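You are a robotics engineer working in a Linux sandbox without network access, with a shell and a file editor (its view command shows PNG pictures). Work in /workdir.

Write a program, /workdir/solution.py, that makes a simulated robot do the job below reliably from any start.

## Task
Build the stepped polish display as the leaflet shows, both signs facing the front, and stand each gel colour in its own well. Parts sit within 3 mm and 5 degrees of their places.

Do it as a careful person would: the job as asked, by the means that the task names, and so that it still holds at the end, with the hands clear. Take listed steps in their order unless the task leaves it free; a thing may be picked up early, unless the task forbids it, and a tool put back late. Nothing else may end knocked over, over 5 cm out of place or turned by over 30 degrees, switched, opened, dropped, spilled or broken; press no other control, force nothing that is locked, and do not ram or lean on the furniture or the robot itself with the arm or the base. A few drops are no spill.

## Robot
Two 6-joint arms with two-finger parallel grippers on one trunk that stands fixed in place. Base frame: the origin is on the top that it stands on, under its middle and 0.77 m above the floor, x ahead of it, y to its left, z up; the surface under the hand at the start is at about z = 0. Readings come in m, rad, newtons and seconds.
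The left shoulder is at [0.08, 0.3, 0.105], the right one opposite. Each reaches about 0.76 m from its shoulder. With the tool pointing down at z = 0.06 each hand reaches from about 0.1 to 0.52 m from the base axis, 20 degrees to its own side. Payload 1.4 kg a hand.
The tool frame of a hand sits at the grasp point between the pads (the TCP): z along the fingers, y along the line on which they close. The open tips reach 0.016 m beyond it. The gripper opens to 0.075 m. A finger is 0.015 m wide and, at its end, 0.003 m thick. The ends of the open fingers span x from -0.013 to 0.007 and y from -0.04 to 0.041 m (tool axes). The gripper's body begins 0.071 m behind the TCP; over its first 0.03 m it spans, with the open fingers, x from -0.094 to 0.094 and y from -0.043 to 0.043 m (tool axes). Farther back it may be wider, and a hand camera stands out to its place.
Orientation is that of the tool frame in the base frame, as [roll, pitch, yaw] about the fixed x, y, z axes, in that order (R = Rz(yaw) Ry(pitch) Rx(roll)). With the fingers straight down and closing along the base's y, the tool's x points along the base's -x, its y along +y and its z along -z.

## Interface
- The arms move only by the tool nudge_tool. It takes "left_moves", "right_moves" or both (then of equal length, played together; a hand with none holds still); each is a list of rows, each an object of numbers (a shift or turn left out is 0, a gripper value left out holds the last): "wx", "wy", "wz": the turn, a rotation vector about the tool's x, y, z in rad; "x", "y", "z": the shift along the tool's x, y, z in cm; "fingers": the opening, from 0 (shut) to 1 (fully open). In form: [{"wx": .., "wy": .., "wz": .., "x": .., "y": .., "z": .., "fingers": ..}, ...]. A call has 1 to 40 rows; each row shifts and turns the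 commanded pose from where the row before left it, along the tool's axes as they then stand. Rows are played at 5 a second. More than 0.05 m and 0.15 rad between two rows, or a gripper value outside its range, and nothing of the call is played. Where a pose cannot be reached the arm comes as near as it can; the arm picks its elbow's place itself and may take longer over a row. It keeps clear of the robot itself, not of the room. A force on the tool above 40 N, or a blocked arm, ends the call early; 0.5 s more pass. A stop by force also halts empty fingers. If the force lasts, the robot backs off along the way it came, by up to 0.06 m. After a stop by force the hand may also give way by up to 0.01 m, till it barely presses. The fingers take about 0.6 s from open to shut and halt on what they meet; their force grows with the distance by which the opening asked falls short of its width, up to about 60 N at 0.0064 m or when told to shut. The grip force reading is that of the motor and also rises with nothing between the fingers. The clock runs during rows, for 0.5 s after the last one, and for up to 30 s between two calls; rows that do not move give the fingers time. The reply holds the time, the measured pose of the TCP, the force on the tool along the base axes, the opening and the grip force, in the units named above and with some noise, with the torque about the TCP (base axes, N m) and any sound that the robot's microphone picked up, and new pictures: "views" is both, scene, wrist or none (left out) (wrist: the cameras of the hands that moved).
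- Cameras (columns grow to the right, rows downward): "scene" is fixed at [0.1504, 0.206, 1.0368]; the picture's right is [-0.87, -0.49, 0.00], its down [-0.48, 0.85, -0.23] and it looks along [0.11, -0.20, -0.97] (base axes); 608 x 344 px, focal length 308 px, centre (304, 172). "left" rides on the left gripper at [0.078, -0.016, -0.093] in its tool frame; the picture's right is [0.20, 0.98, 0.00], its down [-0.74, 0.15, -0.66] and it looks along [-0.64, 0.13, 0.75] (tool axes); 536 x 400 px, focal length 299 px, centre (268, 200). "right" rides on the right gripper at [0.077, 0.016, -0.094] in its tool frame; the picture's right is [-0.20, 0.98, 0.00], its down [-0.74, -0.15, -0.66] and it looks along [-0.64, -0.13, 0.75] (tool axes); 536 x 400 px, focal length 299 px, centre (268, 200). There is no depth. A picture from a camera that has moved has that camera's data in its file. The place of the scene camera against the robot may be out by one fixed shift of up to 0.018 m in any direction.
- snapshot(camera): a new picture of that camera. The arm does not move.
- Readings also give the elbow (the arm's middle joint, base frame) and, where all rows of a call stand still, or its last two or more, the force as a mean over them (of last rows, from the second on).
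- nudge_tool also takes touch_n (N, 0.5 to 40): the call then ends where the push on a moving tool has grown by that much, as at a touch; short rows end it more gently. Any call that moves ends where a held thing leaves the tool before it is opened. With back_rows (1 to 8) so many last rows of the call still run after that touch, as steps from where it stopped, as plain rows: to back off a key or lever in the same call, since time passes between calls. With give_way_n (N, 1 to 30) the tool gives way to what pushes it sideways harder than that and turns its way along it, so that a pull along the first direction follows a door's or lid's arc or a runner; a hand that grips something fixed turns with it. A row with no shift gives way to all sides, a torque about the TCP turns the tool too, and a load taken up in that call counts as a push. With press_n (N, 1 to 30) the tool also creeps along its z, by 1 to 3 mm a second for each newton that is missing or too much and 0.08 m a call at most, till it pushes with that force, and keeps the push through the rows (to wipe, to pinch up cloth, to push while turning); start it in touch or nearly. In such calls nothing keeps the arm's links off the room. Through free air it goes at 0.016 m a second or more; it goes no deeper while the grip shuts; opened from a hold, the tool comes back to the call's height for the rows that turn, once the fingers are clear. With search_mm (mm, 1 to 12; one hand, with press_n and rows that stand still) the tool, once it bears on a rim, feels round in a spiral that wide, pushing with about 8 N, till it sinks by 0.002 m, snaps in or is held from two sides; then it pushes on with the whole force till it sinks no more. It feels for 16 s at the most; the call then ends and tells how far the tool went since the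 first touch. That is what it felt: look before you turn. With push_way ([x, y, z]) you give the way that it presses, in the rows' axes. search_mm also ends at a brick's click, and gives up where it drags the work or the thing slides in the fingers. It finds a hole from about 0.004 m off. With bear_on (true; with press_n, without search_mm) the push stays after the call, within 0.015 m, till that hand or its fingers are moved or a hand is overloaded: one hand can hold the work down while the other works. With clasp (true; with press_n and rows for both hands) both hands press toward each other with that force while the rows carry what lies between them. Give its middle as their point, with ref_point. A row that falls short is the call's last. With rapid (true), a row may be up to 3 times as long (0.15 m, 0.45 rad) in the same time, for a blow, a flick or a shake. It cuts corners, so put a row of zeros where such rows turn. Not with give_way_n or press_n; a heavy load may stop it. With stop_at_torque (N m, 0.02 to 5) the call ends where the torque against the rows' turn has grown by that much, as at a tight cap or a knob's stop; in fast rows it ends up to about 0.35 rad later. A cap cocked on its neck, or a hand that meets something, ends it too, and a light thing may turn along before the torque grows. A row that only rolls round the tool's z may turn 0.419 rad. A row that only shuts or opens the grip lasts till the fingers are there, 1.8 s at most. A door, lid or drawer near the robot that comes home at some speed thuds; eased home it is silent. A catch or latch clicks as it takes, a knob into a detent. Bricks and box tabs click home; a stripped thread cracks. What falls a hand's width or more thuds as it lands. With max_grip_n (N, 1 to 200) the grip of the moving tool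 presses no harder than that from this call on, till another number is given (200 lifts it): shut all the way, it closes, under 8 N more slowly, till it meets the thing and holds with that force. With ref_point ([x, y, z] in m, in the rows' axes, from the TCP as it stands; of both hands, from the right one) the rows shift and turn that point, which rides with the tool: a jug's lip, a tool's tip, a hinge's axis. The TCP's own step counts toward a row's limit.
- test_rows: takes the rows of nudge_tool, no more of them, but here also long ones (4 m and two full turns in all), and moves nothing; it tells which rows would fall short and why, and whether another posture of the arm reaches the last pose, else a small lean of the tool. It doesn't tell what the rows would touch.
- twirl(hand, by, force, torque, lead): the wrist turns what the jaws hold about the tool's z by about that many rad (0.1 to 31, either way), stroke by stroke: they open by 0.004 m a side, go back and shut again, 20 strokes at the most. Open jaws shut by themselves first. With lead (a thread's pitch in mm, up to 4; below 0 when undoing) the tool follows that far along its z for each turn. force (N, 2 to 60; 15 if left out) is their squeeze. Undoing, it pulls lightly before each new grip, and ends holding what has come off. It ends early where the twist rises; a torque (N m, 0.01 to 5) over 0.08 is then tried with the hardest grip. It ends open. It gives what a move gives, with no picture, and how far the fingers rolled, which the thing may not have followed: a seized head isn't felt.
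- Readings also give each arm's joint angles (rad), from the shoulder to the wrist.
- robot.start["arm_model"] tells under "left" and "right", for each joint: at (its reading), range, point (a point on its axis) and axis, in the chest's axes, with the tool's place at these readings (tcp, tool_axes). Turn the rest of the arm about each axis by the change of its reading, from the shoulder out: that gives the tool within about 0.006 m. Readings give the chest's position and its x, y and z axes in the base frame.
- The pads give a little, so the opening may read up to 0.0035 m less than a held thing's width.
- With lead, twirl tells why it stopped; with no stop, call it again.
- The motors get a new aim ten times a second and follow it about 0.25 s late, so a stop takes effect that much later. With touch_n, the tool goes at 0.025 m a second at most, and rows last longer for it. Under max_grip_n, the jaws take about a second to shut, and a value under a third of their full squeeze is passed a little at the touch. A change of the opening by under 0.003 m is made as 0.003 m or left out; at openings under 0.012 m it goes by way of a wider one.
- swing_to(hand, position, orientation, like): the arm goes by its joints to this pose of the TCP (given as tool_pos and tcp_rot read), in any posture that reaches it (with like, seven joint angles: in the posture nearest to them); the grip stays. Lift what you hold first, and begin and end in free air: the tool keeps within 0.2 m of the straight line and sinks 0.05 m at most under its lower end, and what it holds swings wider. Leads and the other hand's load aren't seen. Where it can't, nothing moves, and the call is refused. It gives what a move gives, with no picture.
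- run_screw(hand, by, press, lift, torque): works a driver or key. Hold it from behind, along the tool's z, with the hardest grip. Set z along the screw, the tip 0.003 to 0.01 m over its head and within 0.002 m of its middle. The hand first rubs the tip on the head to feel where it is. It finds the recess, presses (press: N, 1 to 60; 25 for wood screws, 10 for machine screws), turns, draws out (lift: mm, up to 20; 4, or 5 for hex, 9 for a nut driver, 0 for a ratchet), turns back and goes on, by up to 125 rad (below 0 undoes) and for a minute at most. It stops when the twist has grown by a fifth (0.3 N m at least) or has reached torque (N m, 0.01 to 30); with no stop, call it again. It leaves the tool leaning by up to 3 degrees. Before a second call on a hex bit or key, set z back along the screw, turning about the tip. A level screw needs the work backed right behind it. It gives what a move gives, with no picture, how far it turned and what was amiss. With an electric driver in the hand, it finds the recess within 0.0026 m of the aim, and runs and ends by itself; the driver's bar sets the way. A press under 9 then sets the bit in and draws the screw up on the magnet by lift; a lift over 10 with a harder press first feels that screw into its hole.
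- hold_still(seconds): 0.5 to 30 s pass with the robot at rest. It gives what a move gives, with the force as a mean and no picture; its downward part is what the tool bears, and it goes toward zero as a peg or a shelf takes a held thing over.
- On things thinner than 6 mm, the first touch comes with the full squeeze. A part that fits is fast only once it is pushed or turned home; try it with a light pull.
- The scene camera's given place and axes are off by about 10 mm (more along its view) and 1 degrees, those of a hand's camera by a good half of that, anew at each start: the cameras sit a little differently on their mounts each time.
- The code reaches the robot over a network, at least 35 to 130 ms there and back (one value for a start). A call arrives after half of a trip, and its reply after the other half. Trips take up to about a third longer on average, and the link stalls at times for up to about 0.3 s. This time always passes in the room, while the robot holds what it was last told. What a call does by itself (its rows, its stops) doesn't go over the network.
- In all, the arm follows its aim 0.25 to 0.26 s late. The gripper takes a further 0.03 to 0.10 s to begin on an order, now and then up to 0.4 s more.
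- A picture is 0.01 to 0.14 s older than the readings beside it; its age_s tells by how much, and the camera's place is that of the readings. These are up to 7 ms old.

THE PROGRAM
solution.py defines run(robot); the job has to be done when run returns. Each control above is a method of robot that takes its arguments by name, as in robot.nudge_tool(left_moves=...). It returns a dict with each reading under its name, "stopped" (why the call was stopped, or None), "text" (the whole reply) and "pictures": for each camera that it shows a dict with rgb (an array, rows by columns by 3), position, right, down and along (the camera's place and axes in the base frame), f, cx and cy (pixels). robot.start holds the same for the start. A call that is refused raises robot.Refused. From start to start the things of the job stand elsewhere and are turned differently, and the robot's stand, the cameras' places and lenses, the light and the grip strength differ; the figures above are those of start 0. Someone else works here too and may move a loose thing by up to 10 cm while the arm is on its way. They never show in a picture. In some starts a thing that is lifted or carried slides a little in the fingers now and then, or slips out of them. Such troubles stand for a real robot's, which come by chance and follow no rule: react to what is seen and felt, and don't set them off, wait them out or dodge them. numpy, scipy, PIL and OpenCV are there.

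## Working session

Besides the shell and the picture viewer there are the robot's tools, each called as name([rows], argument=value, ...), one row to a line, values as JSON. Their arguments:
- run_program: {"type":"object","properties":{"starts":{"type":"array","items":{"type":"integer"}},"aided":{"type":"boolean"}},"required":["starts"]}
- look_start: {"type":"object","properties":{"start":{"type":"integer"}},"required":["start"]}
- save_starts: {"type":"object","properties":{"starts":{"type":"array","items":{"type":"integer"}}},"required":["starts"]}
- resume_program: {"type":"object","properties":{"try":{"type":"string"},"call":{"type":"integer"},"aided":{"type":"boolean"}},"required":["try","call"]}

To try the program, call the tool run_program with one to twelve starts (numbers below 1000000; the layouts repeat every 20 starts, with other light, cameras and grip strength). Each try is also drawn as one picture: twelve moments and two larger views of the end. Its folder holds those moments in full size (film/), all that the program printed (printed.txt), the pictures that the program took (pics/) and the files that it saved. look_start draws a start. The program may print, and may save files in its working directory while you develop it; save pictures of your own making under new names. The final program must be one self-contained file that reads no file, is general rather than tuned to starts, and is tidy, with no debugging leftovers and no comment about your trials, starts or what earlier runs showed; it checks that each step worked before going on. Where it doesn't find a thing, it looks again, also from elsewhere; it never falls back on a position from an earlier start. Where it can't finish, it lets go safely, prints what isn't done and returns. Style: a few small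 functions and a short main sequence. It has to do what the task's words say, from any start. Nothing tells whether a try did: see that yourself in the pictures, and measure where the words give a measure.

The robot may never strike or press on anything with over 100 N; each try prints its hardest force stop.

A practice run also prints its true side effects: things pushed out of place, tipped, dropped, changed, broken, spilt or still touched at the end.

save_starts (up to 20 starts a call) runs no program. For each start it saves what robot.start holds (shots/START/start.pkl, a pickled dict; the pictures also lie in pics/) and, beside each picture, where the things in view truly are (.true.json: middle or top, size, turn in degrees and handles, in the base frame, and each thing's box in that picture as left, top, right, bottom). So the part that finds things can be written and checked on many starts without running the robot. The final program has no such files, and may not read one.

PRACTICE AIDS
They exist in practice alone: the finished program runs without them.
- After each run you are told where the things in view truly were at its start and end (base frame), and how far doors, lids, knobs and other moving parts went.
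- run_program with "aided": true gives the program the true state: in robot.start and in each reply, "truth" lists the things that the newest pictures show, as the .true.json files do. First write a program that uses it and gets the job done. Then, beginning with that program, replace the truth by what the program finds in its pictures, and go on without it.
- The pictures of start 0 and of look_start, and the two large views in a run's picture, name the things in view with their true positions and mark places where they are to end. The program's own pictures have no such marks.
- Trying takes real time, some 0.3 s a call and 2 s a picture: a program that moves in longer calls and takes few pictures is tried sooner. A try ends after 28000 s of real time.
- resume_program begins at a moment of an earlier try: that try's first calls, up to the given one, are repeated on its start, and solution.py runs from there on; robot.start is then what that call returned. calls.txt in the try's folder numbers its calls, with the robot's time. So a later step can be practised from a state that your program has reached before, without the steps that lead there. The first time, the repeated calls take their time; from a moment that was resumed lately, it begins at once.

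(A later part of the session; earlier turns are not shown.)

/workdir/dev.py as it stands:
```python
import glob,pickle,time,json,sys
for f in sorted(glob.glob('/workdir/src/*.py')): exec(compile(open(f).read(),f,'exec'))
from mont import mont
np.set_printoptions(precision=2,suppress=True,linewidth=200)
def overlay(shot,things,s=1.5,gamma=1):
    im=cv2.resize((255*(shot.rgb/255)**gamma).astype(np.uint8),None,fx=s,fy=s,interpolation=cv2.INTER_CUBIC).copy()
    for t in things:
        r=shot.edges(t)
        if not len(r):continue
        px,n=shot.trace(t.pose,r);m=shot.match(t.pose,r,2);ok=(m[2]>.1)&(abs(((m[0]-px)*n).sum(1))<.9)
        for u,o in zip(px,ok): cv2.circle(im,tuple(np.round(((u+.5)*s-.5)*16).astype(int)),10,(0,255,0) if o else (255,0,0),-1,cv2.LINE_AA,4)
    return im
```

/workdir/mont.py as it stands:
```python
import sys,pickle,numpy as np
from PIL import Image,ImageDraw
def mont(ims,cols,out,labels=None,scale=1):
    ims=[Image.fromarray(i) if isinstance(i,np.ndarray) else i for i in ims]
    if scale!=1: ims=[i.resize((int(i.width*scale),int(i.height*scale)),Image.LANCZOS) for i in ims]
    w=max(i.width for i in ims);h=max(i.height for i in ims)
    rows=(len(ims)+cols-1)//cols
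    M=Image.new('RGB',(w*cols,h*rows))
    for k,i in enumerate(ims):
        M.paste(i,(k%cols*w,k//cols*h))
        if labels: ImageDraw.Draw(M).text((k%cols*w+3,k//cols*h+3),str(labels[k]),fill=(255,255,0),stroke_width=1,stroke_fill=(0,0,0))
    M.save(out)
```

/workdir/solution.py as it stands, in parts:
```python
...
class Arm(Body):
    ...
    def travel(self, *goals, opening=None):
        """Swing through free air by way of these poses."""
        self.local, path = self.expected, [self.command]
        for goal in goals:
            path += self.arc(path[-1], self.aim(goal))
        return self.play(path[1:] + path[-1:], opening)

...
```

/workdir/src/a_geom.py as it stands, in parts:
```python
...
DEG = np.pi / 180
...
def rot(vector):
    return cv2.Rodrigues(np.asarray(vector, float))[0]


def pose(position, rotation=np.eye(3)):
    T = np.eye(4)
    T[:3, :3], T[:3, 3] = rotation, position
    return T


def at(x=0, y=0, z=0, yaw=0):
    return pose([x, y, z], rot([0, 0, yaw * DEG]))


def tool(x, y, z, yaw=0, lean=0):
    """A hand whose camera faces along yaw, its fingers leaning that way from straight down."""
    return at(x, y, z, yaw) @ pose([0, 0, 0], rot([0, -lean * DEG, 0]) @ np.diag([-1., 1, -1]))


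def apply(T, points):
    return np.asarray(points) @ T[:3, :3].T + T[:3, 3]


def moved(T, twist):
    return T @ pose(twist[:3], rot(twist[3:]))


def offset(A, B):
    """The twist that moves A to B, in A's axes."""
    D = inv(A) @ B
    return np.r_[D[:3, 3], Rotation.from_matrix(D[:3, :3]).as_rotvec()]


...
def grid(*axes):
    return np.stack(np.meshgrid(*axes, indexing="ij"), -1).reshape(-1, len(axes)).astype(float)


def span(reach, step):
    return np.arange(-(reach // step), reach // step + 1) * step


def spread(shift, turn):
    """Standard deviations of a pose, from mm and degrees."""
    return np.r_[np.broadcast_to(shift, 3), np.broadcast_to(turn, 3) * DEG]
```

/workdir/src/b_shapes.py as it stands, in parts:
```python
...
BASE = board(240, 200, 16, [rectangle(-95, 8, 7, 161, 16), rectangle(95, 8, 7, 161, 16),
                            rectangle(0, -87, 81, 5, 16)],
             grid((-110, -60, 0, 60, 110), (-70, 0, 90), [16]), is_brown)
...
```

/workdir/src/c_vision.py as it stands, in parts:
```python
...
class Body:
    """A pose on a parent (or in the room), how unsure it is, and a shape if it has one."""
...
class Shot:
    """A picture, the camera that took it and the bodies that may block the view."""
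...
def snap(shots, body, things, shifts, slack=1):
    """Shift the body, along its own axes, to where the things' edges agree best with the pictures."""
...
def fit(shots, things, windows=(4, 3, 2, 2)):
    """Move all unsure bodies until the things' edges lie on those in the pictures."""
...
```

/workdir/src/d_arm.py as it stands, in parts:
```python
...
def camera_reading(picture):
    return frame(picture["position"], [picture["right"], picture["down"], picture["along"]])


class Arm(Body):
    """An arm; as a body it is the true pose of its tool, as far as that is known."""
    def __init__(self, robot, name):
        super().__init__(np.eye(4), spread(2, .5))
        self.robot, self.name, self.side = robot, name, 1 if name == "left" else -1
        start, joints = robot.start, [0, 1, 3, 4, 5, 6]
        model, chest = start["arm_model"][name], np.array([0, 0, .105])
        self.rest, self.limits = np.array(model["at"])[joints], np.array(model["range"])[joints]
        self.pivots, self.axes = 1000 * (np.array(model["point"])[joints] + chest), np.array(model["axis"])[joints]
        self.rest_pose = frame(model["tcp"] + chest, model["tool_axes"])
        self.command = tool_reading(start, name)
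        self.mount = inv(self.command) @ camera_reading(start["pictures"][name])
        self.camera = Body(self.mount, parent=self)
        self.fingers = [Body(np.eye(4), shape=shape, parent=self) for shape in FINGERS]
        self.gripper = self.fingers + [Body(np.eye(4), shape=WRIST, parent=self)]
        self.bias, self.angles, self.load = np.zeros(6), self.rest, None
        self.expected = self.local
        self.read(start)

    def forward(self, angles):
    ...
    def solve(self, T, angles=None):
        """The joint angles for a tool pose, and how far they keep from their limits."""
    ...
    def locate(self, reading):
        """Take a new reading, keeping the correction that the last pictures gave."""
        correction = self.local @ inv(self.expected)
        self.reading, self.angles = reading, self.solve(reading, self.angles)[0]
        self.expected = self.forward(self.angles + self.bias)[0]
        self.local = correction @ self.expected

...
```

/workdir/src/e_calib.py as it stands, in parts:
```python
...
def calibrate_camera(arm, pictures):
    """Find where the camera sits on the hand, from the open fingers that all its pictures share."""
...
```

View /workdir/v/a1.png

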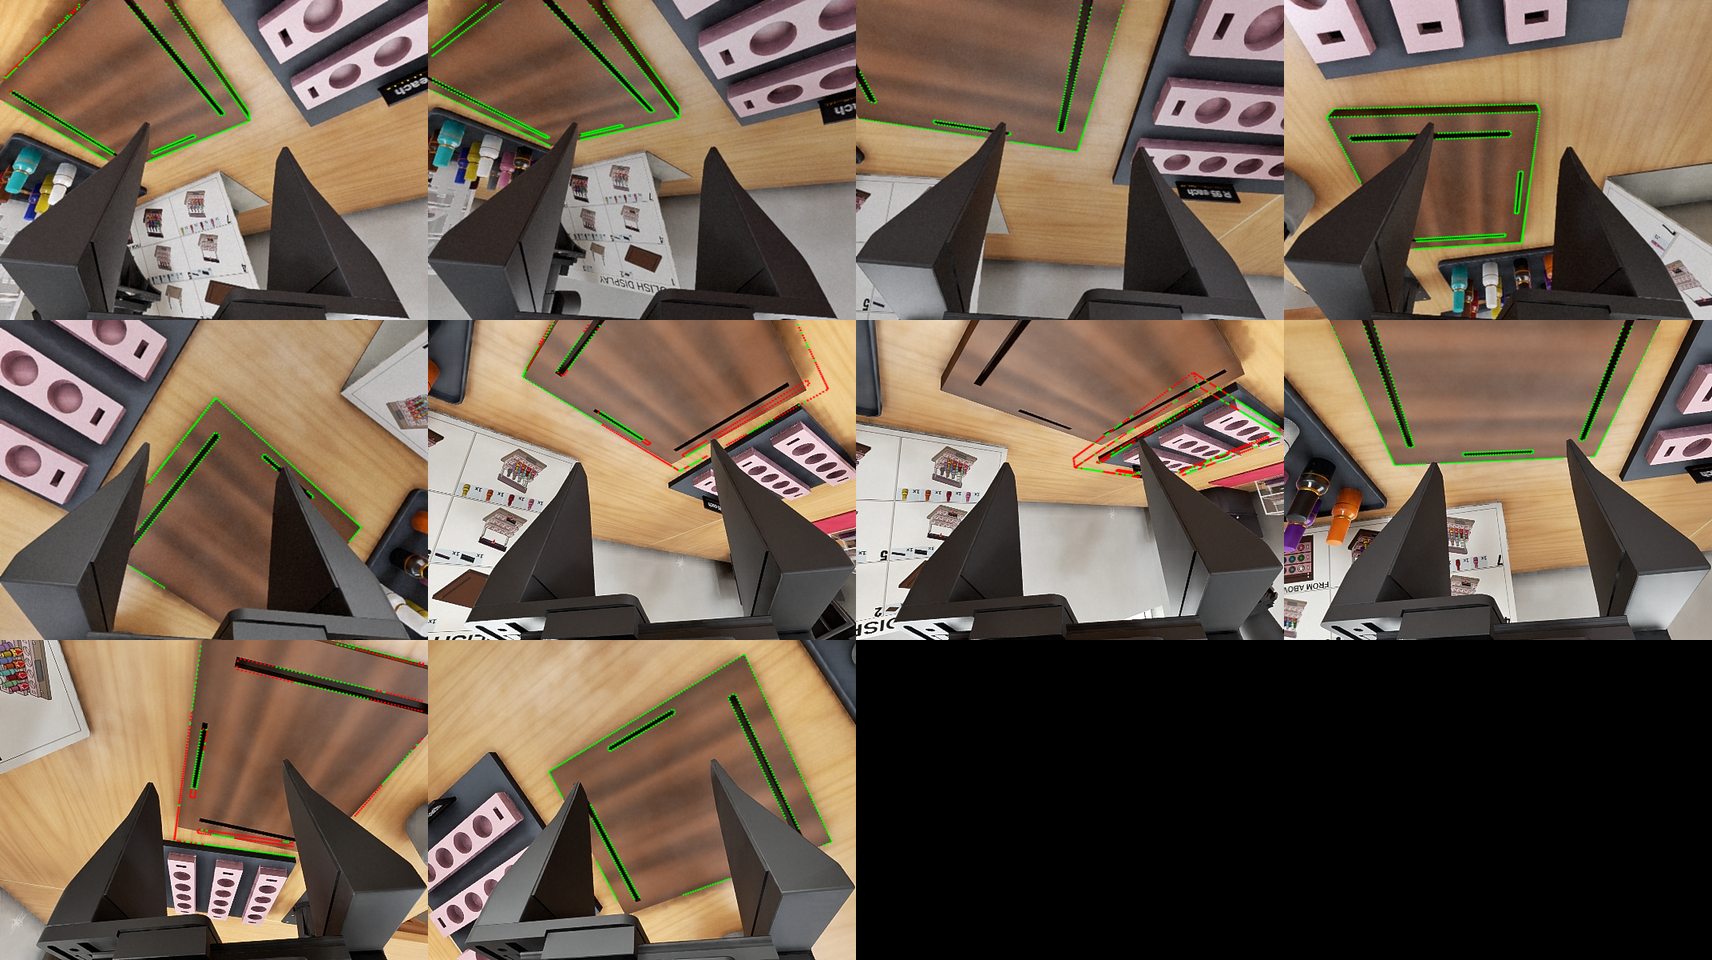

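```bash
cd /workdir; python - <<'EOF'
import json,glob
d=json.load(open(glob.glob('shots/1/pics/*scene*.true.json')[0]))
print(str(d)[:900])
EOF
cat > t5.py <<'EOF'
from dev import *
class R: pass
r=R();r.start=pickle.load(open('shots/0/start.pkl','rb'))
arm=Arm(r,'left');rng=np.random.default_rng(1)
out=[]
while len(out)<400:
    x,y,z,yaw,lean=rng.uniform((170,-60,70,-170,-35),(400,300,240,40,45))
    T=tool(x,y,z,yaw,lean)
    C=T@arm.mount
    if C[2,3]<130: continue
    P=apply(inv(C),BASE.corners[4:]*.6+[280,0,8]);uv=P[:,:2]/P[:,2:]*299+[268,200]
    if (P[:,2]<50).any() or (uv[:,1]>270).any() or (uv[:,1]<0).any() or (abs(uv[:,0]-268)>268).any(): continue
    if C[0,3]>440 or norm(C[:2,3])<170 or (y>200 and z<110): continue
    a,s=arm.solve(T)
    if s<.12: continue
    out.append((np.round([x,y,z,yaw,lean]),a))
A=np.array([o[1] for o in out]);A=(A-A.mean(0))/A.std(0)
sel=[int(np.argmax(norm(A,axis=1)))]
while len(sel)<12: sel.append(int(np.argmax(np.min([norm(A-A[i],axis=1) for i in sel],0))))
sel.sort(key=lambda i:-out[i][0][3])
for i in sel: print(tuple(int(v) for v in out[i][0]),out[i][1])
EOF
python t5.py
```

```text
{'time_s': 0.0, 'things': [{'name': 'display base', 'centre': [0.22, -0.035, 0.008], 'size': [0.24, 0.2, 0.016], 'yaw': 84.0, 'tilt': 0, 'foot_top_z': [0.0, 0.016], 'box': [252, 156, 365, 242]}, {'name': 'header sign', 'centre': [0.239, -0.575, 0.029], 'size': [0.22, 0.004, 0.05], 'yaw': -165.0, 'tilt': 0, 'foot_top_z': [0.004, 0.054], 'box': [365, 92, 428, 114]}, {'name': 'price sign', 'centre': [0.38, 0.257, 0.022], 'size': [0.08, 0.004, 0.036], 'yaw': -89.0, 'tilt': 0, 'foot_top_z': [0.004, 0.04], 'box': [169, 213, 198, 242]}, {'name': 'bottle shelf', 'centre': [0.175, 0.255, 0.02], 'size': [0.22, 0.042, 0.016], 'yaw': -88.0, 'tilt': 0, 'foot_top_z':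 [0.012, 0.028], 'box': [202, 235, 285, 321]}, {'name': 'bottle shelf', 'centre': [0.248, 0.253, 0.02], 'size': [0.22, 0.042, 0.016], 'yaw': -90.0, 'tilt': 0, 'foot_top_z': [0.012, 0.028], 'box': [178, 221, 263, 299]}, {'name': 'bottle she
(208, -51, 81, 33, 17) [1.19 0.45 1.43 1.32 1.86 1.76]
(173, 228, 134, -33, 18) [ 0.57 -0.66  2.22  1.27  1.57 -0.01]
(198, 277, 145, -46, 41) [-0.35 -0.81  2.29  1.33  0.93 -1.05]
(262, 219, 122, -51, 39) [ 0.17 -0.61  2.34  0.86  1.14 -0.59]
(233, 53, 87, -62, 30) [ 0.94 -0.18  2.18  0.63  1.5  -0.12]
(279, 277, 138, -80, 15) [ 0.1  -0.22  1.95  1.34  1.32 -1.29]
(171, 45, 150, -81, 19) [ 1.15 -0.11  1.82  1.1   1.49 -0.24]
(213, 3, 97, -88, -6) [ 1.16  0.49  1.35  1.4   1.61 -0.37]
(375, 67, 88, -109, 30) [ 0.53  0.39  1.5   1.14  1.06 -1.35]
(236, 93, 98, -113, 28) [ 0.74 -0.1   2.02  1.05  1.12 -1.2 ]
(264, 127, 159, -169, -23) [ 1.09 -0.24  2.02  1.24  1.95 -1.88]
(329, 4, 137, -169, -14) [ 1.03  0.33  1.45  1.27  1.8  -1.93]
```

```bash
cd /workdir; cat > ex3.py <<'EOF'

import pickle
def park(arm): return tool(230,arm.side*300,200,-arm.side*10,20)
SURVEY=((205,125,165,48,12),(190,140,125,45,26),(208,-30,81,-33,17),(220,70,130,5,5),(173,228,134,33,18),(198,277,145,46,41),(262,219,122,51,39),(233,53,87,62,30),(171,45,150,81,19),(213,3,97,88,-6),(279,277,138,80,15),(375,67,88,109,30),(290,125,125,105,0),(236,93,98,113,28),(270,70,150,155,-32),(329,4,137,169,-14))
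def run(robot):
    arms=[Arm(robot,'left'),Arm(robot,'right')];log={}
    for arm in arms: arm.travel(park(arm))
    for arm in arms:
        s=arm.side;log[arm.name]=[]
        for x,y,z,yaw,lean in SURVEY:
            T=tool(x,s*y,z,-s*yaw,lean)
            arm.travel(T);log[arm.name].append(robot.snapshot(camera=arm.name)['pictures'][arm.name])
        arm.travel(park(arm))
    pickle.dump((robot.start,log),open('log.pkl','wb'))
EOF
cat src/*.py ex3.py > solution.py
```

```text
(no output)
```

run_program(starts=[0,4,7,8,9,13])

```text
start 0: the program ran to its end; ended at 96 s after 68 calls; force stops 0; side effects: none; picture: runs/008_start0/film.png
truly, at the start (base frame, m): display base middle [0.286, 0.003, 0.008], turned 167.0 degrees; header sign middle [0.321, -0.511, 0.029], turned 179.0 degrees; price sign middle [0.436, 0.292, 0.022], turned -86.0 degrees; bottle shelf middle [0.231, 0.281, 0.02], turned -85.0 degrees; bottle shelf middle [0.304, 0.283, 0.02], turned -87.0 degrees; bottle shelf middle [0.378, 0.285, 0.02], turned -85.0 degrees; side panel middle [0.33, -0.461, 0.087], turned -91.0 degrees; side panel middle [0.33, -0.411, 0.087], turned -91.0 degrees; pink gel polish middle [0.354, -0.264, 0.04], turned -90.0 degrees; red gel polish middle [0.238, -0.322, 0.04], turned -90.0 degrees; orange gel polish middle [0.412, -0.206, 0.04], turned -90.0 degrees; yellow gel polish middle [0.296, -0.264, 0.04], turned -90.0 degrees; green gel polish middle [0.412, -0.322, 0.04], turned -90.0 degrees; teal gel polish middle [0.238, -0.206, 0.04], turned -90.0 degrees; blue gel polish middle [0.296, -0.322, 0.04], turned -90.0 degrees; purple gel polish middle [0.396, -0.252, 0.04], turned 88.0 degrees
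truly, at the end (base frame, m): display base middle [0.286, 0.003, 0.008], turned 167.0 degrees; header sign middle [0.321, -0.511, 0.029], turned 179.0 degrees; price sign middle [0.436, 0.292, 0.022], turned -86.0 degrees; bottle shelf middle [0.231, 0.281, 0.02], turned -85.0 degrees; bottle shelf middle [0.304, 0.283, 0.02], turned -87.0 degrees; bottle shelf middle [0.378, 0.285, 0.02], turned -85.0 degrees; side panel middle [0.33, -0.461, 0.087], turned -91.0 degrees; side panel middle [0.33, -0.411, 0.087], turned -91.0 degrees; pink gel polish middle [0.354, -0.264, 0.04], turned -90.0 degrees; red gel polish middle [0.238, -0.322, 0.04], turned -90.0 degrees; orange gel polish middle [0.412, -0.206, 0.04], turned -90.0 degrees; yellow gel polish middle [0.296, -0.264, 0.04], turned -90.0 degrees; green gel polish middle [0.412, -0.322, 0.04], turned -90.0 degrees; teal gel polish middle [0.238, -0.206, 0.04], turned -90.0 degrees; blue gel polish middle [0.296, -0.322, 0.04], turned -90.0 degrees; purple gel polish middle [0.396, -0.252, 0.04], turned 88.0 degrees

start 4: the program ran to its end; ended at 96 s after 68 calls; force stops 0; side effects: none; picture: runs/008_start4/film.png
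truly, at the start (base frame, m): display base middle [0.252, -0.009, 0.008], turned -162.0 degrees; header sign middle [0.335, -0.5, 0.029], turned 179.0 degrees; price sign middle [0.43, 0.291, 0.022], turned -88.0 degrees; bottle shelf middle [0.225, 0.287, 0.02], turned -87.0 degrees; bottle shelf middle [0.298, 0.286, 0.02], turned -89.0 degrees; bottle shelf middle [0.365, 0.349, 0.02], turned -89.0 degrees; side panel middle [0.344, -0.45, 0.087], turned -91.0 degrees; side panel middle [0.345, -0.4, 0.087], turned -91.0 degrees; pink gel polish middle [0.354, -0.264, 0.04], turned -90.0 degrees; red gel polish middle [0.238, -0.322, 0.04], turned -90.0 degrees; orange gel polish middle [0.412, -0.206, 0.04], turned -90.0 degrees; yellow gel polish middle [0.296, -0.264, 0.04], turned -90.0 degrees; green gel polish middle [0.412, -0.322, 0.04], turned -90.0 degrees; teal gel polish middle [0.25, -0.198, 0.04], turned 158.0 degrees; blue gel polish middle [0.296, -0.322, 0.04], turned -90.0 degrees; purple gel polish middle [0.412, -0.264, 0.04], turned -90.0 degrees
truly, at the end (base frame, m): display base middle [0.252, -0.009, 0.008], turned -162.0 degrees; header sign middle [0.335, -0.5, 0.029], turned 179.0 degrees; price sign middle [0.43, 0.291, 0.022], turned -88.0 degrees; bottle shelf middle [0.225, 0.287, 0.02], turned -87.0 degrees; bottle shelf middle [0.298, 0.286, 0.02], turned -89.0 degrees; bottle shelf middle [0.365, 0.349, 0.02], turned -89.0 degrees; side panel middle [0.344, -0.45, 0.087], turned -91.0 degrees; side panel middle [0.345, -0.4, 0.087], turned -91.0 degrees; pink gel polish middle [0.354, -0.264, 0.04], turned -90.0 degrees; red gel polish middle [0.238, -0.322, 0.04], turned -90.0 degrees; orange gel polish middle [0.412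, -0.206, 0.04], turned -90.0 degrees; yellow gel polish middle [0.296, -0.264, 0.04], turned -90.0 degrees; green gel polish middle [0.412, -0.322, 0.04], turned -90.0 degrees; teal gel polish middle [0.25, -0.198, 0.04], turned 158.0 degrees; blue gel polish middle [0.296, -0.322, 0.04], turned -90.0 degrees; purple gel polish middle [0.412, -0.264, 0.04], turned -90.0 degrees

start 7: the program ran to its end; ended at 96 s after 68 calls; force stops 0; side effects: none; picture: runs/008_start7/film.png
truly, at the start (base frame, m): display base middle [0.31, -0.004, 0.008], turned 94.0 degrees; header sign middle [0.274, -0.51, 0.029], turned 180.0 degrees; price sign middle [0.381, 0.291, 0.022], turned -88.0 degrees; bottle shelf middle [0.176, 0.285, 0.02], turned -87.0 degrees; bottle shelf middle [0.249, 0.286, 0.02], turned -89.0 degrees; bottle shelf middle [0.322, 0.286, 0.02], turned -87.0 degrees; side panel middle [0.282, -0.46, 0.087], turned -90.0 degrees; side panel middle [0.282, -0.41, 0.087], turned -90.0 degrees; pink gel polish middle [0.308, -0.26, 0.04], turned -89.0 degrees; red gel polish middle [0.193, -0.32, 0.04], turned -89.0 degrees; orange gel polish middle [0.365, -0.201, 0.04], turned -89.0 degrees; yellow gel polish middle [0.25, -0.261, 0.04], turned -89.0 degrees; green gel polish middle [0.367, -0.317, 0.04], turned -89.0 degrees; teal gel polish middle [0.191, -0.204, 0.04], turned -89.0 degrees; blue gel polish middle [0.251, -0.319, 0.04], turned -89.0 degrees; purple gel polish middle [0.366, -0.259, 0.04], turned -89.0 degrees
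truly, at the end (base frame, m): display base middle [0.31, -0.004, 0.008], turned 94.0 degrees; header sign middle [0.274, -0.51, 0.029], turned 180.0 degrees; price sign middle [0.381, 0.291, 0.022], turned -88.0 degrees; bottle shelf middle [0.176, 0.285, 0.02], turned -87.0 degrees; bottle shelf middle [0.249, 0.286, 0.02], turned -89.0 degrees; bottle shelf middle [0.322, 0.286, 0.02], turned -87.0 degrees; side panel middle [0.282, -0.46, 0.087], turned -90.0 degrees; side panel middle [0.282, -0.41, 0.087], turned -90.0 degrees; pink gel polish middle [0.308, -0.26, 0.04], turned -89.0 degrees; red gel polish middle [0.193, -0.32, 0.04], turned -89.0 degrees; orange gel polish middle [0.365, -0.201, 0.04], turned -89.0 degrees; yellow gel polish middle [0.25, -0.261, 0.04], turned -89.0 degrees; green gel polish middle [0.367, -0.317, 0.04], turned -89.0 degrees; teal gel polish middle [0.191, -0.204, 0.04], turned -89.0 degrees; blue gel polish middle [0.251, -0.319, 0.04], turned -89.0 degrees; purple gel polish middle [0.366, -0.259, 0.04], turned -89.0 degrees

start 8: the program ran to its end; ended at 95 s after 68 calls; force stops 0; side effects: none; picture: runs/008_start8/film.png
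truly, at the start (base frame, m): display base middle [0.3, 0.067, 0.008], turned -1.0 degrees; header sign middle [0.347, -0.464, 0.029], turned -178.0 degrees; price sign middle [0.434, 0.339, 0.022], turned -94.0 degrees; bottle shelf middle [0.23, 0.357, 0.02], turned -93.0 degrees; bottle shelf middle [0.302, 0.349, 0.02], turned -95.0 degrees; bottle shelf middle [0.375, 0.341, 0.02], turned -94.0 degrees; side panel middle [0.353, -0.414, 0.087], turned -88.0 degrees; side panel middle [0.351, -0.374, 0.086], turned -88.0 degrees; pink gel polish middle [0.365, -0.211, 0.04], turned -90.0 degrees; red gel polish middle [0.249, -0.269, 0.04], turned -90.0 degrees; orange gel polish middle [0.422, -0.153, 0.04], turned -90.0 degrees; yellow gel polish middle [0.307, -0.224, 0.04], turned 107.0 degrees; green gel polish middle [0.423, -0.269, 0.04], turned -90.0 degrees; teal gel polish middle [0.248, -0.153, 0.04], turned -90.0 degrees; blue gel polish middle [0.307, -0.269, 0.04], turned -90.0 degrees; purple gel polish middle [0.422, -0.211, 0.04], turned -90.0 degrees
truly, at the end (base frame, m): display base middle [0.3, 0.067, 0.008], turned -1.0 degrees; header sign middle [0.347, -0.464, 0.029], turned -178.0 degrees; price sign middle [0.434, 0.339, 0.022], turned -94.0 degrees; bottle shelf middle [0.23, 0.357, 0.02], turned -93.0 degrees; bottle shelf middle [0.302, 0.349, 0.02], turned -95.0 degrees; bottle shelf middle [0.375, 0.341, 0.02], turned -94.0 degrees; side panel middle [0.353, -0.414, 0.087], turned -88.0 degrees; side panel middle [0.351, -0.374, 0.086], turned -88.0 degrees; pink gel polish middle [0.365, -0.211, 0.04], turned -90.0 degrees; red gel polish middle [0.249, -0.269, 0.04], turned -90.0 degrees; orange gel polish middle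 [0.422, -0.153, 0.04], turned -90.0 degrees; yellow gel polish middle [0.307, -0.224, 0.04], turned 107.0 degrees; green gel polish middle [0.423, -0.269, 0.04], turned -90.0 degrees; teal gel polish middle [0.248, -0.153, 0.04], turned -90.0 degrees; blue gel polish middle [0.307, -0.269, 0.04], turned -90.0 degrees; purple gel polish middle [0.422, -0.211, 0.04], turned -90.0 degrees

start 9: the program ran to its end; ended at 94 s after 68 calls; force stops 0; side effects: none; picture: runs/008_start9/film.png
truly, at the start (base frame, m): display base middle [0.333, 0.062, 0.008], turned 5.0 degrees; header sign middle [0.281, -0.471, 0.029], turned -170.0 degrees; price sign middle [0.439, 0.325, 0.022], turned -94.0 degrees; bottle shelf middle [0.235, 0.342, 0.02], turned -93.0 degrees; bottle shelf middle [0.317, 0.309, 0.02], turned 89.0 degrees; bottle shelf middle [0.38, 0.326, 0.02], turned -93.0 degrees; side panel middle [0.281, -0.42, 0.087], turned -80.0 degrees; side panel middle [0.273, -0.371, 0.087], turned -80.0 degrees; pink gel polish middle [0.354, -0.214, 0.04], turned -90.0 degrees; red gel polish middle [0.238, -0.272, 0.04], turned -90.0 degrees; orange gel polish middle [0.412, -0.156, 0.04], turned -90.0 degrees; yellow gel polish middle [0.296, -0.214, 0.04], turned -90.0 degrees; green gel polish middle [0.412, -0.272, 0.04], turned -90.0 degrees; teal gel polish middle [0.225, -0.153, 0.04], turned -152.0 degrees; blue gel polish middle [0.296, -0.272, 0.04], turned -90.0 degrees; purple gel polish middle [0.428, -0.224, 0.04], turned 80.0 degrees
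truly, at the end (base frame, m): display base middle [0.333, 0.062, 0.008], turned 5.0 degrees; header sign middle [0.281, -0.471, 0.029], turned -170.0 degrees; price sign middle [0.439, 0.325, 0.022], turned -94.0 degrees; bottle shelf middle [0.235, 0.342, 0.02], turned -93.0 degrees; bottle shelf middle [0.317, 0.309, 0.02], turned 89.0 degrees; bottle shelf middle [0.38, 0.326, 0.02], turned -93.0 degrees; side panel middle [0.281, -0.42, 0.087], turned -80.0 degrees; side panel middle [0.273, -0.371, 0.087], turned -80.0 degrees; pink gel polish middle [0.354, -0.214, 0.04], turned -90.0 degrees; red gel polish middle [0.238, -0.272, 0.04], turned -90.0 degrees; orange gel polish middle [0.412, -0.156, 0.04], turned -90.0 degrees; yellow gel polish middle [0.296, -0.214, 0.04], turned -90.0 degrees; green gel polish middle [0.412, -0.272, 0.04], turned -90.0 degrees; teal gel polish middle [0.225, -0.153, 0.04], turned -152.0 degrees; blue gel polish middle [0.296, -0.272, 0.04], turned -90.0 degrees; purple gel polish middle [0.428, -0.224, 0.04], turned 80.0 degrees

start 13: the program ran to its end; ended at 95 s after 68 calls; force stops 0; side effects: none; picture: runs/008_start13/film.png
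truly, at the start (base frame, m): display base middle [0.278, -0.051, 0.008], turned -85.0 degrees; header sign middle [0.257, -0.548, 0.029], turned -179.0 degrees; price sign middle [0.432, 0.225, 0.022], turned -93.0 degrees; bottle shelf middle [0.227, 0.237, 0.02], turned -92.0 degrees; bottle shelf middle [0.3, 0.231, 0.02], turned -94.0 degrees; bottle shelf middle [0.373, 0.224, 0.02], turned -92.0 degrees; side panel middle [0.264, -0.498, 0.087], turned -89.0 degrees; side panel middle [0.263, -0.448, 0.087], turned -89.0 degrees; pink gel polish middle [0.354, -0.314, 0.04], turned -90.0 degrees; red gel polish middle [0.224, -0.372, 0.04], turned 125.0 degrees; orange gel polish middle [0.404, -0.237, 0.04], turned 112.0 degrees; yellow gel polish middle [0.296, -0.314, 0.04], turned -90.0 degrees; green gel polish middle [0.412, -0.372, 0.04], turned -90.0 degrees; teal gel polish middle [0.238, -0.256, 0.04], turned -90.0 degrees; blue gel polish middle [0.296, -0.372, 0.04], turned -90.0 degrees; purple gel polish middle [0.412, -0.314, 0.04], turned -90.0 degrees
truly, at the end (base frame, m): display base middle [0.278, -0.051, 0.008], turned -85.0 degrees; header sign middle [0.257, -0.548, 0.029], turned -179.0 degrees; price sign middle [0.432, 0.225, 0.022], turned -93.0 degrees; bottle shelf middle [0.227, 0.237, 0.02], turned -92.0 degrees; bottle shelf middle [0.3, 0.231, 0.02], turned -94.0 degrees; bottle shelf middle [0.373, 0.224, 0.02], turned -92.0 degrees; side panel middle [0.264, -0.498, 0.087], turned -89.0 degrees; side panel middle [0.263, -0.448, 0.087], turned -89.0 degrees; pink gel polish middle [0.354, -0.314, 0.04], turned -90.0 degrees; red gel polish middle [0.224, -0.372, 0.04], turned 125.0 degrees; orange gel polish middle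 [0.404, -0.237, 0.04], turned 112.0 degrees; yellow gel polish middle [0.296, -0.314, 0.04], turned -90.0 degrees; green gel polish middle [0.412, -0.372, 0.04], turned -90.0 degrees; teal gel polish middle [0.238, -0.256, 0.04], turned -90.0 degrees; blue gel polish middle [0.296, -0.372, 0.04], turned -90.0 degrees; purple gel polish middle [0.412, -0.314, 0.04], turned -90.0 degrees
```

```bash
cd /workdir; cat > t6.py <<'EOF'
from dev import *
class R: pass
def true_base(st):
    d=json.load(open(glob.glob(f'shots/{st%20}/pics/*scene*.true.json')[0]))
    t=[t for t in d['things'] if t['name']=='display base'][0]
    return at(1000*t['centre'][0],1000*t['centre'][1],0,t['yaw'])
out={}
rng=np.random.default_rng(0)
for run,st in [(8,s) for s in (0,4,7,8,9,13)]+[(7,s) for s in (3,12,1,5)]:
    start,log=pickle.load(open(f'runs/00{run}_start{st}/log.pkl','rb'))
    r=R();r.start=start;B=true_base(st)
    for n in log:
        arm=Arm(r,n);arm.doubt=np.zeros(6)
        calibrate_camera(arm,log[n]+[start['pictures'][n]])
        S={}
        for it in range(4):
            for k,p in enumerate(log[n]):
                if k in S and it<3: continue
                arm.local=arm.expected;arm.locate(camera_reading(p)@inv(arm.mount))
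                shot=Shot(p,arm.camera,arm.gripper);best=None
                for tr in range(1 if it in(0,3) else 6):
                    b=Body(moved(B,rng.normal(size=6)*spread(0,2)*(tr>0)),spread(20,4),BASE)
                    snap([shot],b,[b],grid(span(44,4),span(44,4),span(16,8)) if it==0 else grid(span(15,3),span(15,3),span(10,5)),3)
                    fit([shot],[b],(12,8,5,3,2,2))
                    if b.support>.93: S[k]=(arm.angles,inv(arm.camera.pose)@b.pose,b.seen);break
            if S:
                def cost(x): return np.r_[np.ravel([offset(B,arm.forward(a+x*2.5*DEG)[0]@arm.camera.local@s)/spread(1.5,.4) for a,s,_ in S.values()]),x]
                arm.bias=least_squares(cost,np.zeros(6),loss='soft_l1').x*2.5*DEG
        print(st,n,len(S),len(log[n]),arm.bias/DEG,flush=True)
        out[st,n]=(start['arm_model'],arm.mount,arm.camera.local,B,S)
pickle.dump(out,open('sight.pkl','wb'))
EOF
time python t6.py
```

```text
0 left 15 16 [-0.87 -0.69  0.43  0.34 -2.01  0.11]
0 right 15 16 [-0.79 -2.48  1.96 -1.69 -2.75  5.91]
4 left 15 16 [-0.31  1.06 -1.14  1.64  1.48 -2.68]
4 right 16 16 [ 1.84 -2.01  1.15 -3.38 -0.29  4.45]
7 left 16 16 [-0.9  -0.08 -0.09  1.35 -0.4   1.44]
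7 right 13 16 [ 0.96 -0.61  0.26 -1.19  0.37 -2.04]
8 left 16 16 [ 1.61 -2.12  0.76 -2.45 -0.02  1.66]
8 right 14 16 [-2.84  1.75 -1.12  3.01 -2.37 -2.43]
9 left 16 16 [-0.71 -0.47  0.1   0.43 -1.07  1.72]
9 right 14 16 [ 1.54 -0.83  0.05 -1.18  2.11  3.79]
13 left 16 16 [-0.45 -1.08  0.71 -0.51 -0.5   5.25]
13 right 15 16 [ 0.96 -0.62  0.28 -0.83  0.8  -0.3 ]
3 left 5 5 [ 0.39 -0.62  0.44  0.09  1.43  2.99]
3 right 5 5 [-0.19  0.26 -0.1   0.96 -0.07 -3.9 ]
12 left 5 5 [ 1.71 -0.37  0.02 -0.68  2.87  0.5 ]
12 right 5 5 [ 3.45 -1.28 -0.05 -2.53  1.98  0.83]
1 left 5 5 [ 3.16 -0.97  0.35 -2.09  2.7   0.86]
1 right 5 5 [ 4.7  -2.26  1.59 -5.04  1.37  2.96]
5 left 5 5 [ 2.18 -1.1  -0.   -1.88  0.24  0.28]
5 right 5 5 [ 1.2   0.15 -0.35  0.38  3.28  0.52]
real	1m29.200s
user	1m25.275s
sys	0m3.745s
```

```bash
cd /workdir; cat > t7.py <<'EOF'
from dev import *
class R: pass
D=pickle.load(open('sight.pkl','rb'))
r=R();r.start=pickle.load(open('shots/0/start.pkl','rb'))
def fk(arm,q,dl=np.zeros((6,3))):
    T=np.eye(4);piv=[];ax=[]
    for p,a,an,d in zip(arm.pivots,arm.axes,q-arm.rest,dl):
        T=T@pose(d);piv.append(apply(T,p));ax.append(T[:3,:3]@a);t=rot(a*an);T=T@pose(p-t@p,t)
    return T@arm.rest_pose,np.array(piv),np.array(ax)
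def torque(arm,q):
    T,p,a=fk(arm,q)
    com=[(p[1]+p[2])/2,(p[2]+p[3])/2,p[4],apply(T,[0,0,-95])];m=[1.2,1.1,.5,.9];first=[1,2,3,5]
    return np.array([sum(mm*9.81e-3*np.cross(c-p[j],[0,0,-1])@a[j] for c,mm,f in zip(com,m,first) if f>=j) for j in range(6)])
SC={'bias':np.full(6,2.5*DEG),'cam':spread(.6,.2),'B':spread((.3,.3,.01),(.001,.001,.3)),'stand':spread(4,.5),'grav':np.array([1e-6,.003,.003,.03,.03,1e-6]),'scale':np.full(6,.01),'link':np.full(18,1.)}
for model in (['bias','cam','B'],['bias','cam','B','stand'],['bias','cam','B','grav'],['bias','cam','B','scale'],['bias','cam','B','link'],['bias','cam','B','grav','stand','scale']):
    res=[];P=[]
    for (st,n),(am,mount,cam,B,S) in D.items():
        if len(S)<10: continue
        arm=Arm(r,n);r2=R();r2.start=pickle.load(open(f'runs/008_start{st}/log.pkl','rb'))[0];arm=Arm(r2,n)
        S=[(a,s,torque(arm,a)) for a,s,k in S.values() if k>330]
        def par(x):
            o={k:np.zeros_like(v) for k,v in SC.items()};i=0
            for k in model:o[k]=x[i:i+len(SC[k])]*SC[k];i+=len(SC[k])
            return o
        def miss(x):
            o=par(x);P0=pose(arm.pivots[0]);st_=P0@moved(np.eye(4),o['stand'])@inv(P0)
            return np.array([offset(moved(B,o['B']),st_@fk(arm,a+o['bias']+o['grav']*t+o['scale']*(a-arm.rest),o['link'].reshape(6,3))[0]@moved(cam,o['cam'])@s)/spread(.7,.2) for a,s,t in S])
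        x=least_squares(lambda x:np.r_[miss(x).ravel(),x],np.zeros(sum(len(SC[k]) for k in model)),loss='soft_l1',f_scale=2,max_nfev=15).x
        res.append(np.median(abs(miss(x)),0)*1.48*np.r_[.7,.7,.7,.2,.2,.2]);P.append(x)
    print(model,np.mean(res,0));P=np.array(P);i=0
    for k in model:
        if k!='link': print('   ',k,P[:,i:i+len(SC[k])].mean(0),P[:,i:i+len(SC[k])].std(0))
        i+=len(SC[k])
EOF
time python t7.py
```

```text
['bias', 'cam', 'B'] [0.72 0.96 1.19 0.26 0.22 0.16]
    bias [-0.06  0.03  0.04 -0.34 -0.19  0.38] [0.43 0.16 0.11 0.81 0.6  1.08]
    cam [-0.05  0.7  -3.2  -1.45 -0.08  0.01] [0.5  0.89 1.64 0.59 0.71 0.61]
    B [ 0.83 -4.16  0.    0.   -0.01  0.51] [19.78 11.14  0.01  0.05  0.04  3.06]
['bias', 'cam', 'B', 'stand'] [0.66 0.78 0.52 0.15 0.14 0.13]
    bias [-0.15  0.11 -0.12 -0.25 -0.3   0.41] [0.21 0.14 0.15 0.82 0.6  1.07]
    cam [-0.08  0.57 -2.48 -1.18 -0.07  0.01] [0.72 0.66 1.23 0.34 0.56 0.32]
    B [-0.01 -0.    0.    0.   -0.    0.05] [0.09 0.07 0.   0.   0.   0.52]
    stand [-1.1  -0.17 -0.25 -0.16 -0.95  0.01] [2.26 0.89 0.38 0.74 0.62 0.05]
['bias', 'cam', 'B', 'grav'] [0.78 0.85 0.88 0.24 0.24 0.16]
    bias [-0.02 -0.33  0.17 -0.33 -0.19  0.4 ] [0.48 0.33 0.26 0.8  0.6  1.08]
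    cam [-0.12  0.45 -2.82 -0.43 -0.1   0.07] [0.51 0.99 1.76 0.75 0.96 0.73]
    B [ 0.25 -3.86 -0.    0.01 -0.01  0.65] [12.13  7.98  0.    0.04  0.04  3.3 ]
    grav [-0.    0.6  -0.17  0.27  0.23 -0.  ] [0.   0.3  0.38 0.1  0.26 0.  ]
['bias', 'cam', 'B', 'scale'] [0.74 0.82 0.79 0.22 0.24 0.18]
    bias [-0.03  0.02  0.09 -0.31 -0.18  0.33] [0.42 0.2  0.18 0.76 0.6  1.09]
    cam [-0.1   0.41 -2.39 -1.02 -0.06  0.04] [0.55 0.72 1.39 0.57 0.86 0.59]
    B [-0.43 -3.02  0.01  0.01 -0.    0.53] [13.63  7.14  0.    0.03  0.04  3.24]
    scale [ 0.04  0.97 -0.1  -1.12 -0.21  0.  ] [0.33 0.58 0.33 0.36 0.58 0.08]
['bias', 'cam', 'B', 'link'] [0.6  0.69 0.64 0.21 0.18 0.18]
    bias [-0.16  0.25 -0.09 -0.46 -0.14  0.35] [0.34 0.11 0.11 0.77 0.59 1.07]
    cam [-0.1  -0.2  -1.55 -1.18 -0.02  0.08] [0.52 0.55 0.82 0.46 0.63 0.27]
    B [-0.01 -0.11  0.    0.   -0.01  0.26] [0.45 0.42 0.   0.03 0.03 1.99]
['bias', 'cam', 'B', 'grav', 'stand', 'scale'] [0.54 0.64 0.35 0.11 0.11 0.12]
    bias [-0.13  0.1  -0.17 -0.26 -0.29  0.4 ] [0.2  0.14 0.23 0.76 0.61 1.07]
    cam [-0.1  -0.36 -1.24 -0.44 -0.09  0.02] [0.78 0.56 0.76 0.22 0.73 0.34]
    B [-0.01 -0.    0.    0.   -0.    0.07] [0.08 0.06 0.   0.   0.   0.53]
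    grav [-0.    0.14  0.18  0.17  0.2  -0.  ] [0.   0.13 0.25 0.14 0.11 0.  ]
    stand [-0.99 -0.1  -0.17 -0.21 -1.25  0.01] [2.21 0.83 0.3  0.42 0.54 0.05]
    scale [-0.1   0.27 -0.04 -0.41 -0.42  0.  ] [0.09 0.14 0.24 0.29 0.17 0.05]
real	1m5.060s
user	1m4.497s
sys	0m0.482s
```

```bash
cd /workdir; sed -e "s/^for model in .*/for model in (['bias','cam','B','stand'],['bias','cam','B','grav','stand']):/" -e "s/        res.append/        o=par(x);print(st,n,o['bias']\/DEG,o['stand'][:3],o['stand'][3:]\/DEG,o['cam'][:3],o['cam'][3:]\/DEG);res.append/" t7.py > t7b.py; python t7b.py; python - <<'EOF'
import pickle
for st in (0,4,7,8):
    s=pickle.load(open(f'/workdir/runs/008_start{st}/log.pkl','rb'))[0]
    print(s['chest position'],s['chest axes'],s['arm_model']['left']['point'][:2],s['arm_model']['right']['point'][:2])
EOF
```

```text
0 left [-1.09  0.57 -0.06  0.02 -2.49 -0.03] [-3.51  2.76 -0.52] [ 0.32 -0.82  0.04] [-0.03  0.69 -1.57] [-0.27  0.05  0.05]
0 right [-0.58  0.04 -0.18 -2.13 -3.04  6.09] [ -6.59 -10.1   -0.08] [-0.35 -0.33 -0.02] [-0.11 -0.31 -2.05] [-0.18 -0.05  0.02]
4 left [ 0.11  0.56 -0.05  1.72  1.28 -2.28] [ 5.97 -2.92 -2.07] [ 0.01 -0.74 -0.  ] [ 0.7   0.97 -1.85] [-0.31  0.08 -0.11]
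4 right [-0.39 -0.17 -0.4  -4.27 -0.96  2.29] [-19.48  -2.59  -0.22] [-0.74 -0.31 -0.02] [-0.81  0.71 -0.77] [-0.24 -0.1   0.15]
7 left [-0.27  0.49 -0.77  1.78 -0.6   2.21] [ 2.49  3.74 -4.42] [ 0.23 -0.62  0.01] [-0.16  0.62 -2.22] [-0.31 -0.04  0.01]
7 right [-0.15  0.87 -0.85 -1.14 -0.23 -3.01] [-6.85 -0.27 -2.05] [-0.14 -0.89 -0.01] [-0.12 -0.16 -2.08] [-0.15 -0.01 -0.01]
8 left [-0.57 -0.35 -0.77 -3.08 -0.06 -0.57] [-18.7   -0.64  -0.04] [0.34 0.27 0.02] [-0.14  0.33 -0.55] [-0.3  -0.03  0.02]
8 right [-1.08  0.15  0.33  3.03 -3.12 -0.92] [14.65 -2.04 -1.44] [-0.71 -0.48 -0.04] [-0.57 -0.28 -1.92] [-0.14 -0.19  0.  ]
9 left [-0.63  0.11 -0.64  0.58 -1.2   1.68] [-1.78  2.08 -2.34] [ 0.28 -0.18  0.03] [ 0.46  0.28 -1.84] [-0.23  0.05 -0.1 ]
9 right [ 0.63  0.6  -0.12 -2.01  1.8   2.91] [-8.03 -0.35  1.27] [-0.02 -0.68  0.02] [-0.38  0.59 -0.83] [-0.31 -0.19 -0.03]
13 left [-0.73  0.38 -0.13 -0.86 -0.87  4.83] [-5.95  2.99 -0.96] [ 0.19 -0.6   0.03] [ 0.63  0.36 -2.27] [-0.26  0.23 -0.02]
13 right [ 0.38 -0.08  0.05 -1.21  0.51 -0.81] [-4.82 -0.82  0.84] [-0.37 -0.34  0.02] [-0.06  0.29  0.07] [-0.13  0.01  0.03]
['bias', 'cam', 'B', 'stand'] [0.66 0.78 0.52 0.15 0.14 0.13]
    bias [-0.15  0.11 -0.12 -0.25 -0.3   0.41] [0.21 0.14 0.15 0.82 0.6  1.07]
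    cam [-0.08  0.57 -2.48 -1.18 -0.07  0.01] [0.72 0.66 1.23 0.34 0.56 0.32]
    B [-0.01 -0.    0.    0.   -0.    0.05] [0.09 0.07 0.   0.   0.   0.52]
    stand [-1.1  -0.17 -0.25 -0.16 -0.95  0.01] [2.26 0.89 0.38 0.74 0.62 0.05]
0 left [-1.15  0.31 -0.08 -0.16 -2.48 -0.1 ] [-3.22  2.29  0.48] [ 0.11 -0.95  0.05] [-0.01  0.13 -0.77] [-0.03  0.07  0.07]
0 right [-0.59 -0.47 -0.13 -2.19 -2.99  6.06] [-6.07 -9.22  0.38] [-0.2  -0.37 -0.02] [-0.18 -0.7  -1.62] [ 0.01 -0.1  -0.  ]
4 left [ 0.09  0.46 -0.36  1.45  1.27 -2.3 ] [ 6.04 -2.72 -0.33] [-0.09 -0.88 -0.  ] [ 0.73  0.01 -0.78] [-0.1   0.08 -0.11]
4 right [-0.35 -0.5  -0.48 -4.48 -0.87  2.28] [-19.03  -1.84   0.85] [-0.47 -0.41 -0.01] [-0.93  0.22 -0.47] [-0.04 -0.13  0.13]
7 left [-0.3   0.22 -0.23  1.31 -0.61  2.16] [ 2.7   3.5  -1.94] [ 0.05 -0.77  0.01] [-0.06 -0.31 -1.11] [-0.06  0.02  0.04]
7 right [-0.21  0.23 -0.51 -1.25 -0.2  -3.14] [-6.41  1.1  -1.48] [-0.02 -0.93 -0.01] [-0.19 -0.66 -1.45] [ 0.08 -0.04 -0.01]
8 left [-0.51 -0.45 -1.   -3.34 -0.04 -0.53] [-18.03  -0.93   1.24] [0.15 0.05 0.02] [-0.09 -0.02 -0.46] [-0.06 -0.01  0.03]
8 right [-1.13 -0.23  1.2   2.38 -3.15 -1.03] [14.83 -1.47  1.21] [-0.6  -0.51 -0.04] [-0.66 -0.5  -1.63] [ 0.   -0.26 -0.02]
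9 left [-0.66 -0.07 -0.68  0.31 -1.19  1.62] [-1.51  1.65 -0.92] [ 0.08 -0.37  0.03] [ 0.58 -0.27 -1.24] [ 0.01  0.09 -0.09]
9 right [ 0.61 -0.01  0.09 -2.09  1.85  2.85] [-7.36  0.74  1.62] [ 0.12 -0.71  0.02] [-0.39  0.15 -0.45] [-0.08 -0.23 -0.05]
13 left [-0.76  0.05 -0.41 -1.1  -0.84  4.76] [-5.67  2.51  0.54] [-0.05 -0.74  0.03] [ 0.67 -0.27 -1.35] [0.01 0.3  0.01]
13 right [ 0.39 -0.15 -0.2  -1.37  0.52 -0.81] [-4.68 -0.67  1.61] [-0.3  -0.4   0.02] [-0.08  0.14  0.18] [-0.05  0.    0.02]
['bias', 'cam', 'B', 'grav', 'stand'] [0.55 0.68 0.37 0.11 0.11 0.14]
    bias [-0.15 -0.02 -0.09 -0.35 -0.29  0.39] [0.21 0.12 0.21 0.78 0.6  1.07]
    cam [-0.08 -0.29 -1.55 -0.14 -0.09  0.  ] [0.81 0.52 0.9  0.25 0.73 0.32]
    B [-0.01 -0.   -0.    0.   -0.    0.07] [0.08 0.06 0.   0.   0.   0.53]
    grav [0.   0.31 0.23 0.25 0.33 0.  ] [0.   0.08 0.29 0.11 0.11 0.  ]
    stand [-1.01 -0.11  0.07 -0.2  -1.16  0.01] [2.23 0.81 0.29 0.47 0.57 0.05]
[0.0, -0.0001, 0.105] [[1.0, 0.0, 0.0], [0.0, 1.0, 0.0], [0.0, 0.0, 1.0]] [[0.06, 0.3, -0.0409], [0.08, 0.2999, 0.0]] [[0.06, -0.3, -0.0409], [0.08, -0.2998, 0.0]]
[-0.0001, -0.0, 0.1051] [[1.0, 0.0, 0.0], [0.0, 1.0, 0.0], [0.0, 0.0, 1.0]] [[0.06, 0.3, -0.0409], [0.08, 0.2999, 0.0]] [[0.06, -0.3, -0.0409], [0.08, -0.2998, 0.0]]
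[0.0001, 0.0001, 0.1051] [[1.0, 0.0, 0.0], [0.0, 1.0, 0.0], [0.0, 0.0, 1.0]] [[0.06, 0.3, -0.0409], [0.08, 0.2998, 0.0]] [[0.06, -0.3, -0.0409], [0.08, -0.2999, 0.0]]
[-0.0001, 0.0001, 0.1051] [[1.0, 0.0, 0.0], [0.0, 1.0, 0.0], [0.0, 0.0, 1.0]] [[0.06, 0.3, -0.0409], [0.08, 0.2998, 0.0]] [[0.06, -0.3, -0.0409], [0.08, -0.2998, 0.0]]
```

```bash
cd /workdir; sed -e "s/^for model in .*/OUT=[]\nfor model in (['bias','cam','B','grav','stand'],):/" -e "s/        res.append/        OUT.append((arm,par(x)));res.append/" t7.py > t7b.py; cat >> t7b.py <<'EOF'
def true(arm,o,q):
    P0=pose(arm.pivots[0]);st_=P0@moved(np.eye(4),o['stand'])@inv(P0)
    return st_@fk(arm,q+o['bias']+o['grav']*torque(arm,q))[0]
for ref in [(397,297,115,0,0),(300,300,50,0,0),(300,150,50,0,0),(350,200,50,0,0),(300,0,50,0,0),(400,200,50,0,0),(300,200,50,-30,0),(300,200,100,0,10)]:
    E=[]
    for arm,o in OUT:
        s=arm.side;T=tool(ref[0],s*ref[1],ref[2],s*ref[3],ref[4]);q=arm.solve(T)[0]
        E.append((true(arm,o,q)[:3,3]-T[:3,3])*[1,s,1])
    print(ref,np.mean(E,0),np.std(E,0))
print(np.array([torque(arm,arm.solve(tool(x,-300,z,0,l))[0]) for x,z,l in((200,50,0),(400,50,0),(300,200,30))]))
print(np.mean([o['grav'] for a,o in OUT],0)/DEG)
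EOF
python t7b.py
```

```text
['bias', 'cam', 'B', 'grav', 'stand'] [0.55 0.68 0.37 0.11 0.11 0.14]
    bias [-0.15 -0.02 -0.09 -0.35 -0.29  0.39] [0.21 0.12 0.21 0.78 0.6  1.07]
    cam [-0.08 -0.29 -1.55 -0.14 -0.09  0.  ] [0.81 0.52 0.9  0.25 0.73 0.32]
    B [-0.01 -0.   -0.    0.   -0.    0.07] [0.08 0.06 0.   0.   0.   0.53]
    grav [0.   0.31 0.23 0.25 0.33 0.  ] [0.   0.08 0.29 0.11 0.11 0.  ]
    stand [-1.01 -0.11  0.07 -0.2  -1.16  0.01] [2.23 0.81 0.29 0.47 0.57 0.05]
(397, 297, 115, 0, 0) [-0.12  0.8   1.42] [1.59 1.33 0.47]
(300, 300, 50, 0, 0) [0.4  0.31 1.66] [1.59 1.31 0.32]
(300, 150, 50, 0, 0) [-0.04 -1.07  1.17] [1.37 4.43 0.45]
(350, 200, 50, 0, 0) [ 0.21 -0.24  1.33] [1.25 2.9  0.41]
(300, 0, 50, 0, 0) [-0.38 -1.37 -0.4 ] [2.72 6.93 0.88]
(400, 200, 50, 0, 0) [0.21 0.24 1.09] [1.23 2.75 0.49]
(300, 200, 50, -30, 0) [-0.56 -1.19  1.13] [1.87 3.73 0.55]
(300, 200, 100, 0, 10) [-0.89 -0.89  2.21] [1.36 3.53 1.4 ]
[[ 0.    2.05  4.46 -0.2   0.   -0.  ]
 [ 0.    8.09  4.53 -0.2   0.   -0.  ]
 [ 0.    2.15  5.22  0.65  0.    0.  ]]
[0.   0.05 0.04 0.43 0.57 0.  ]
```

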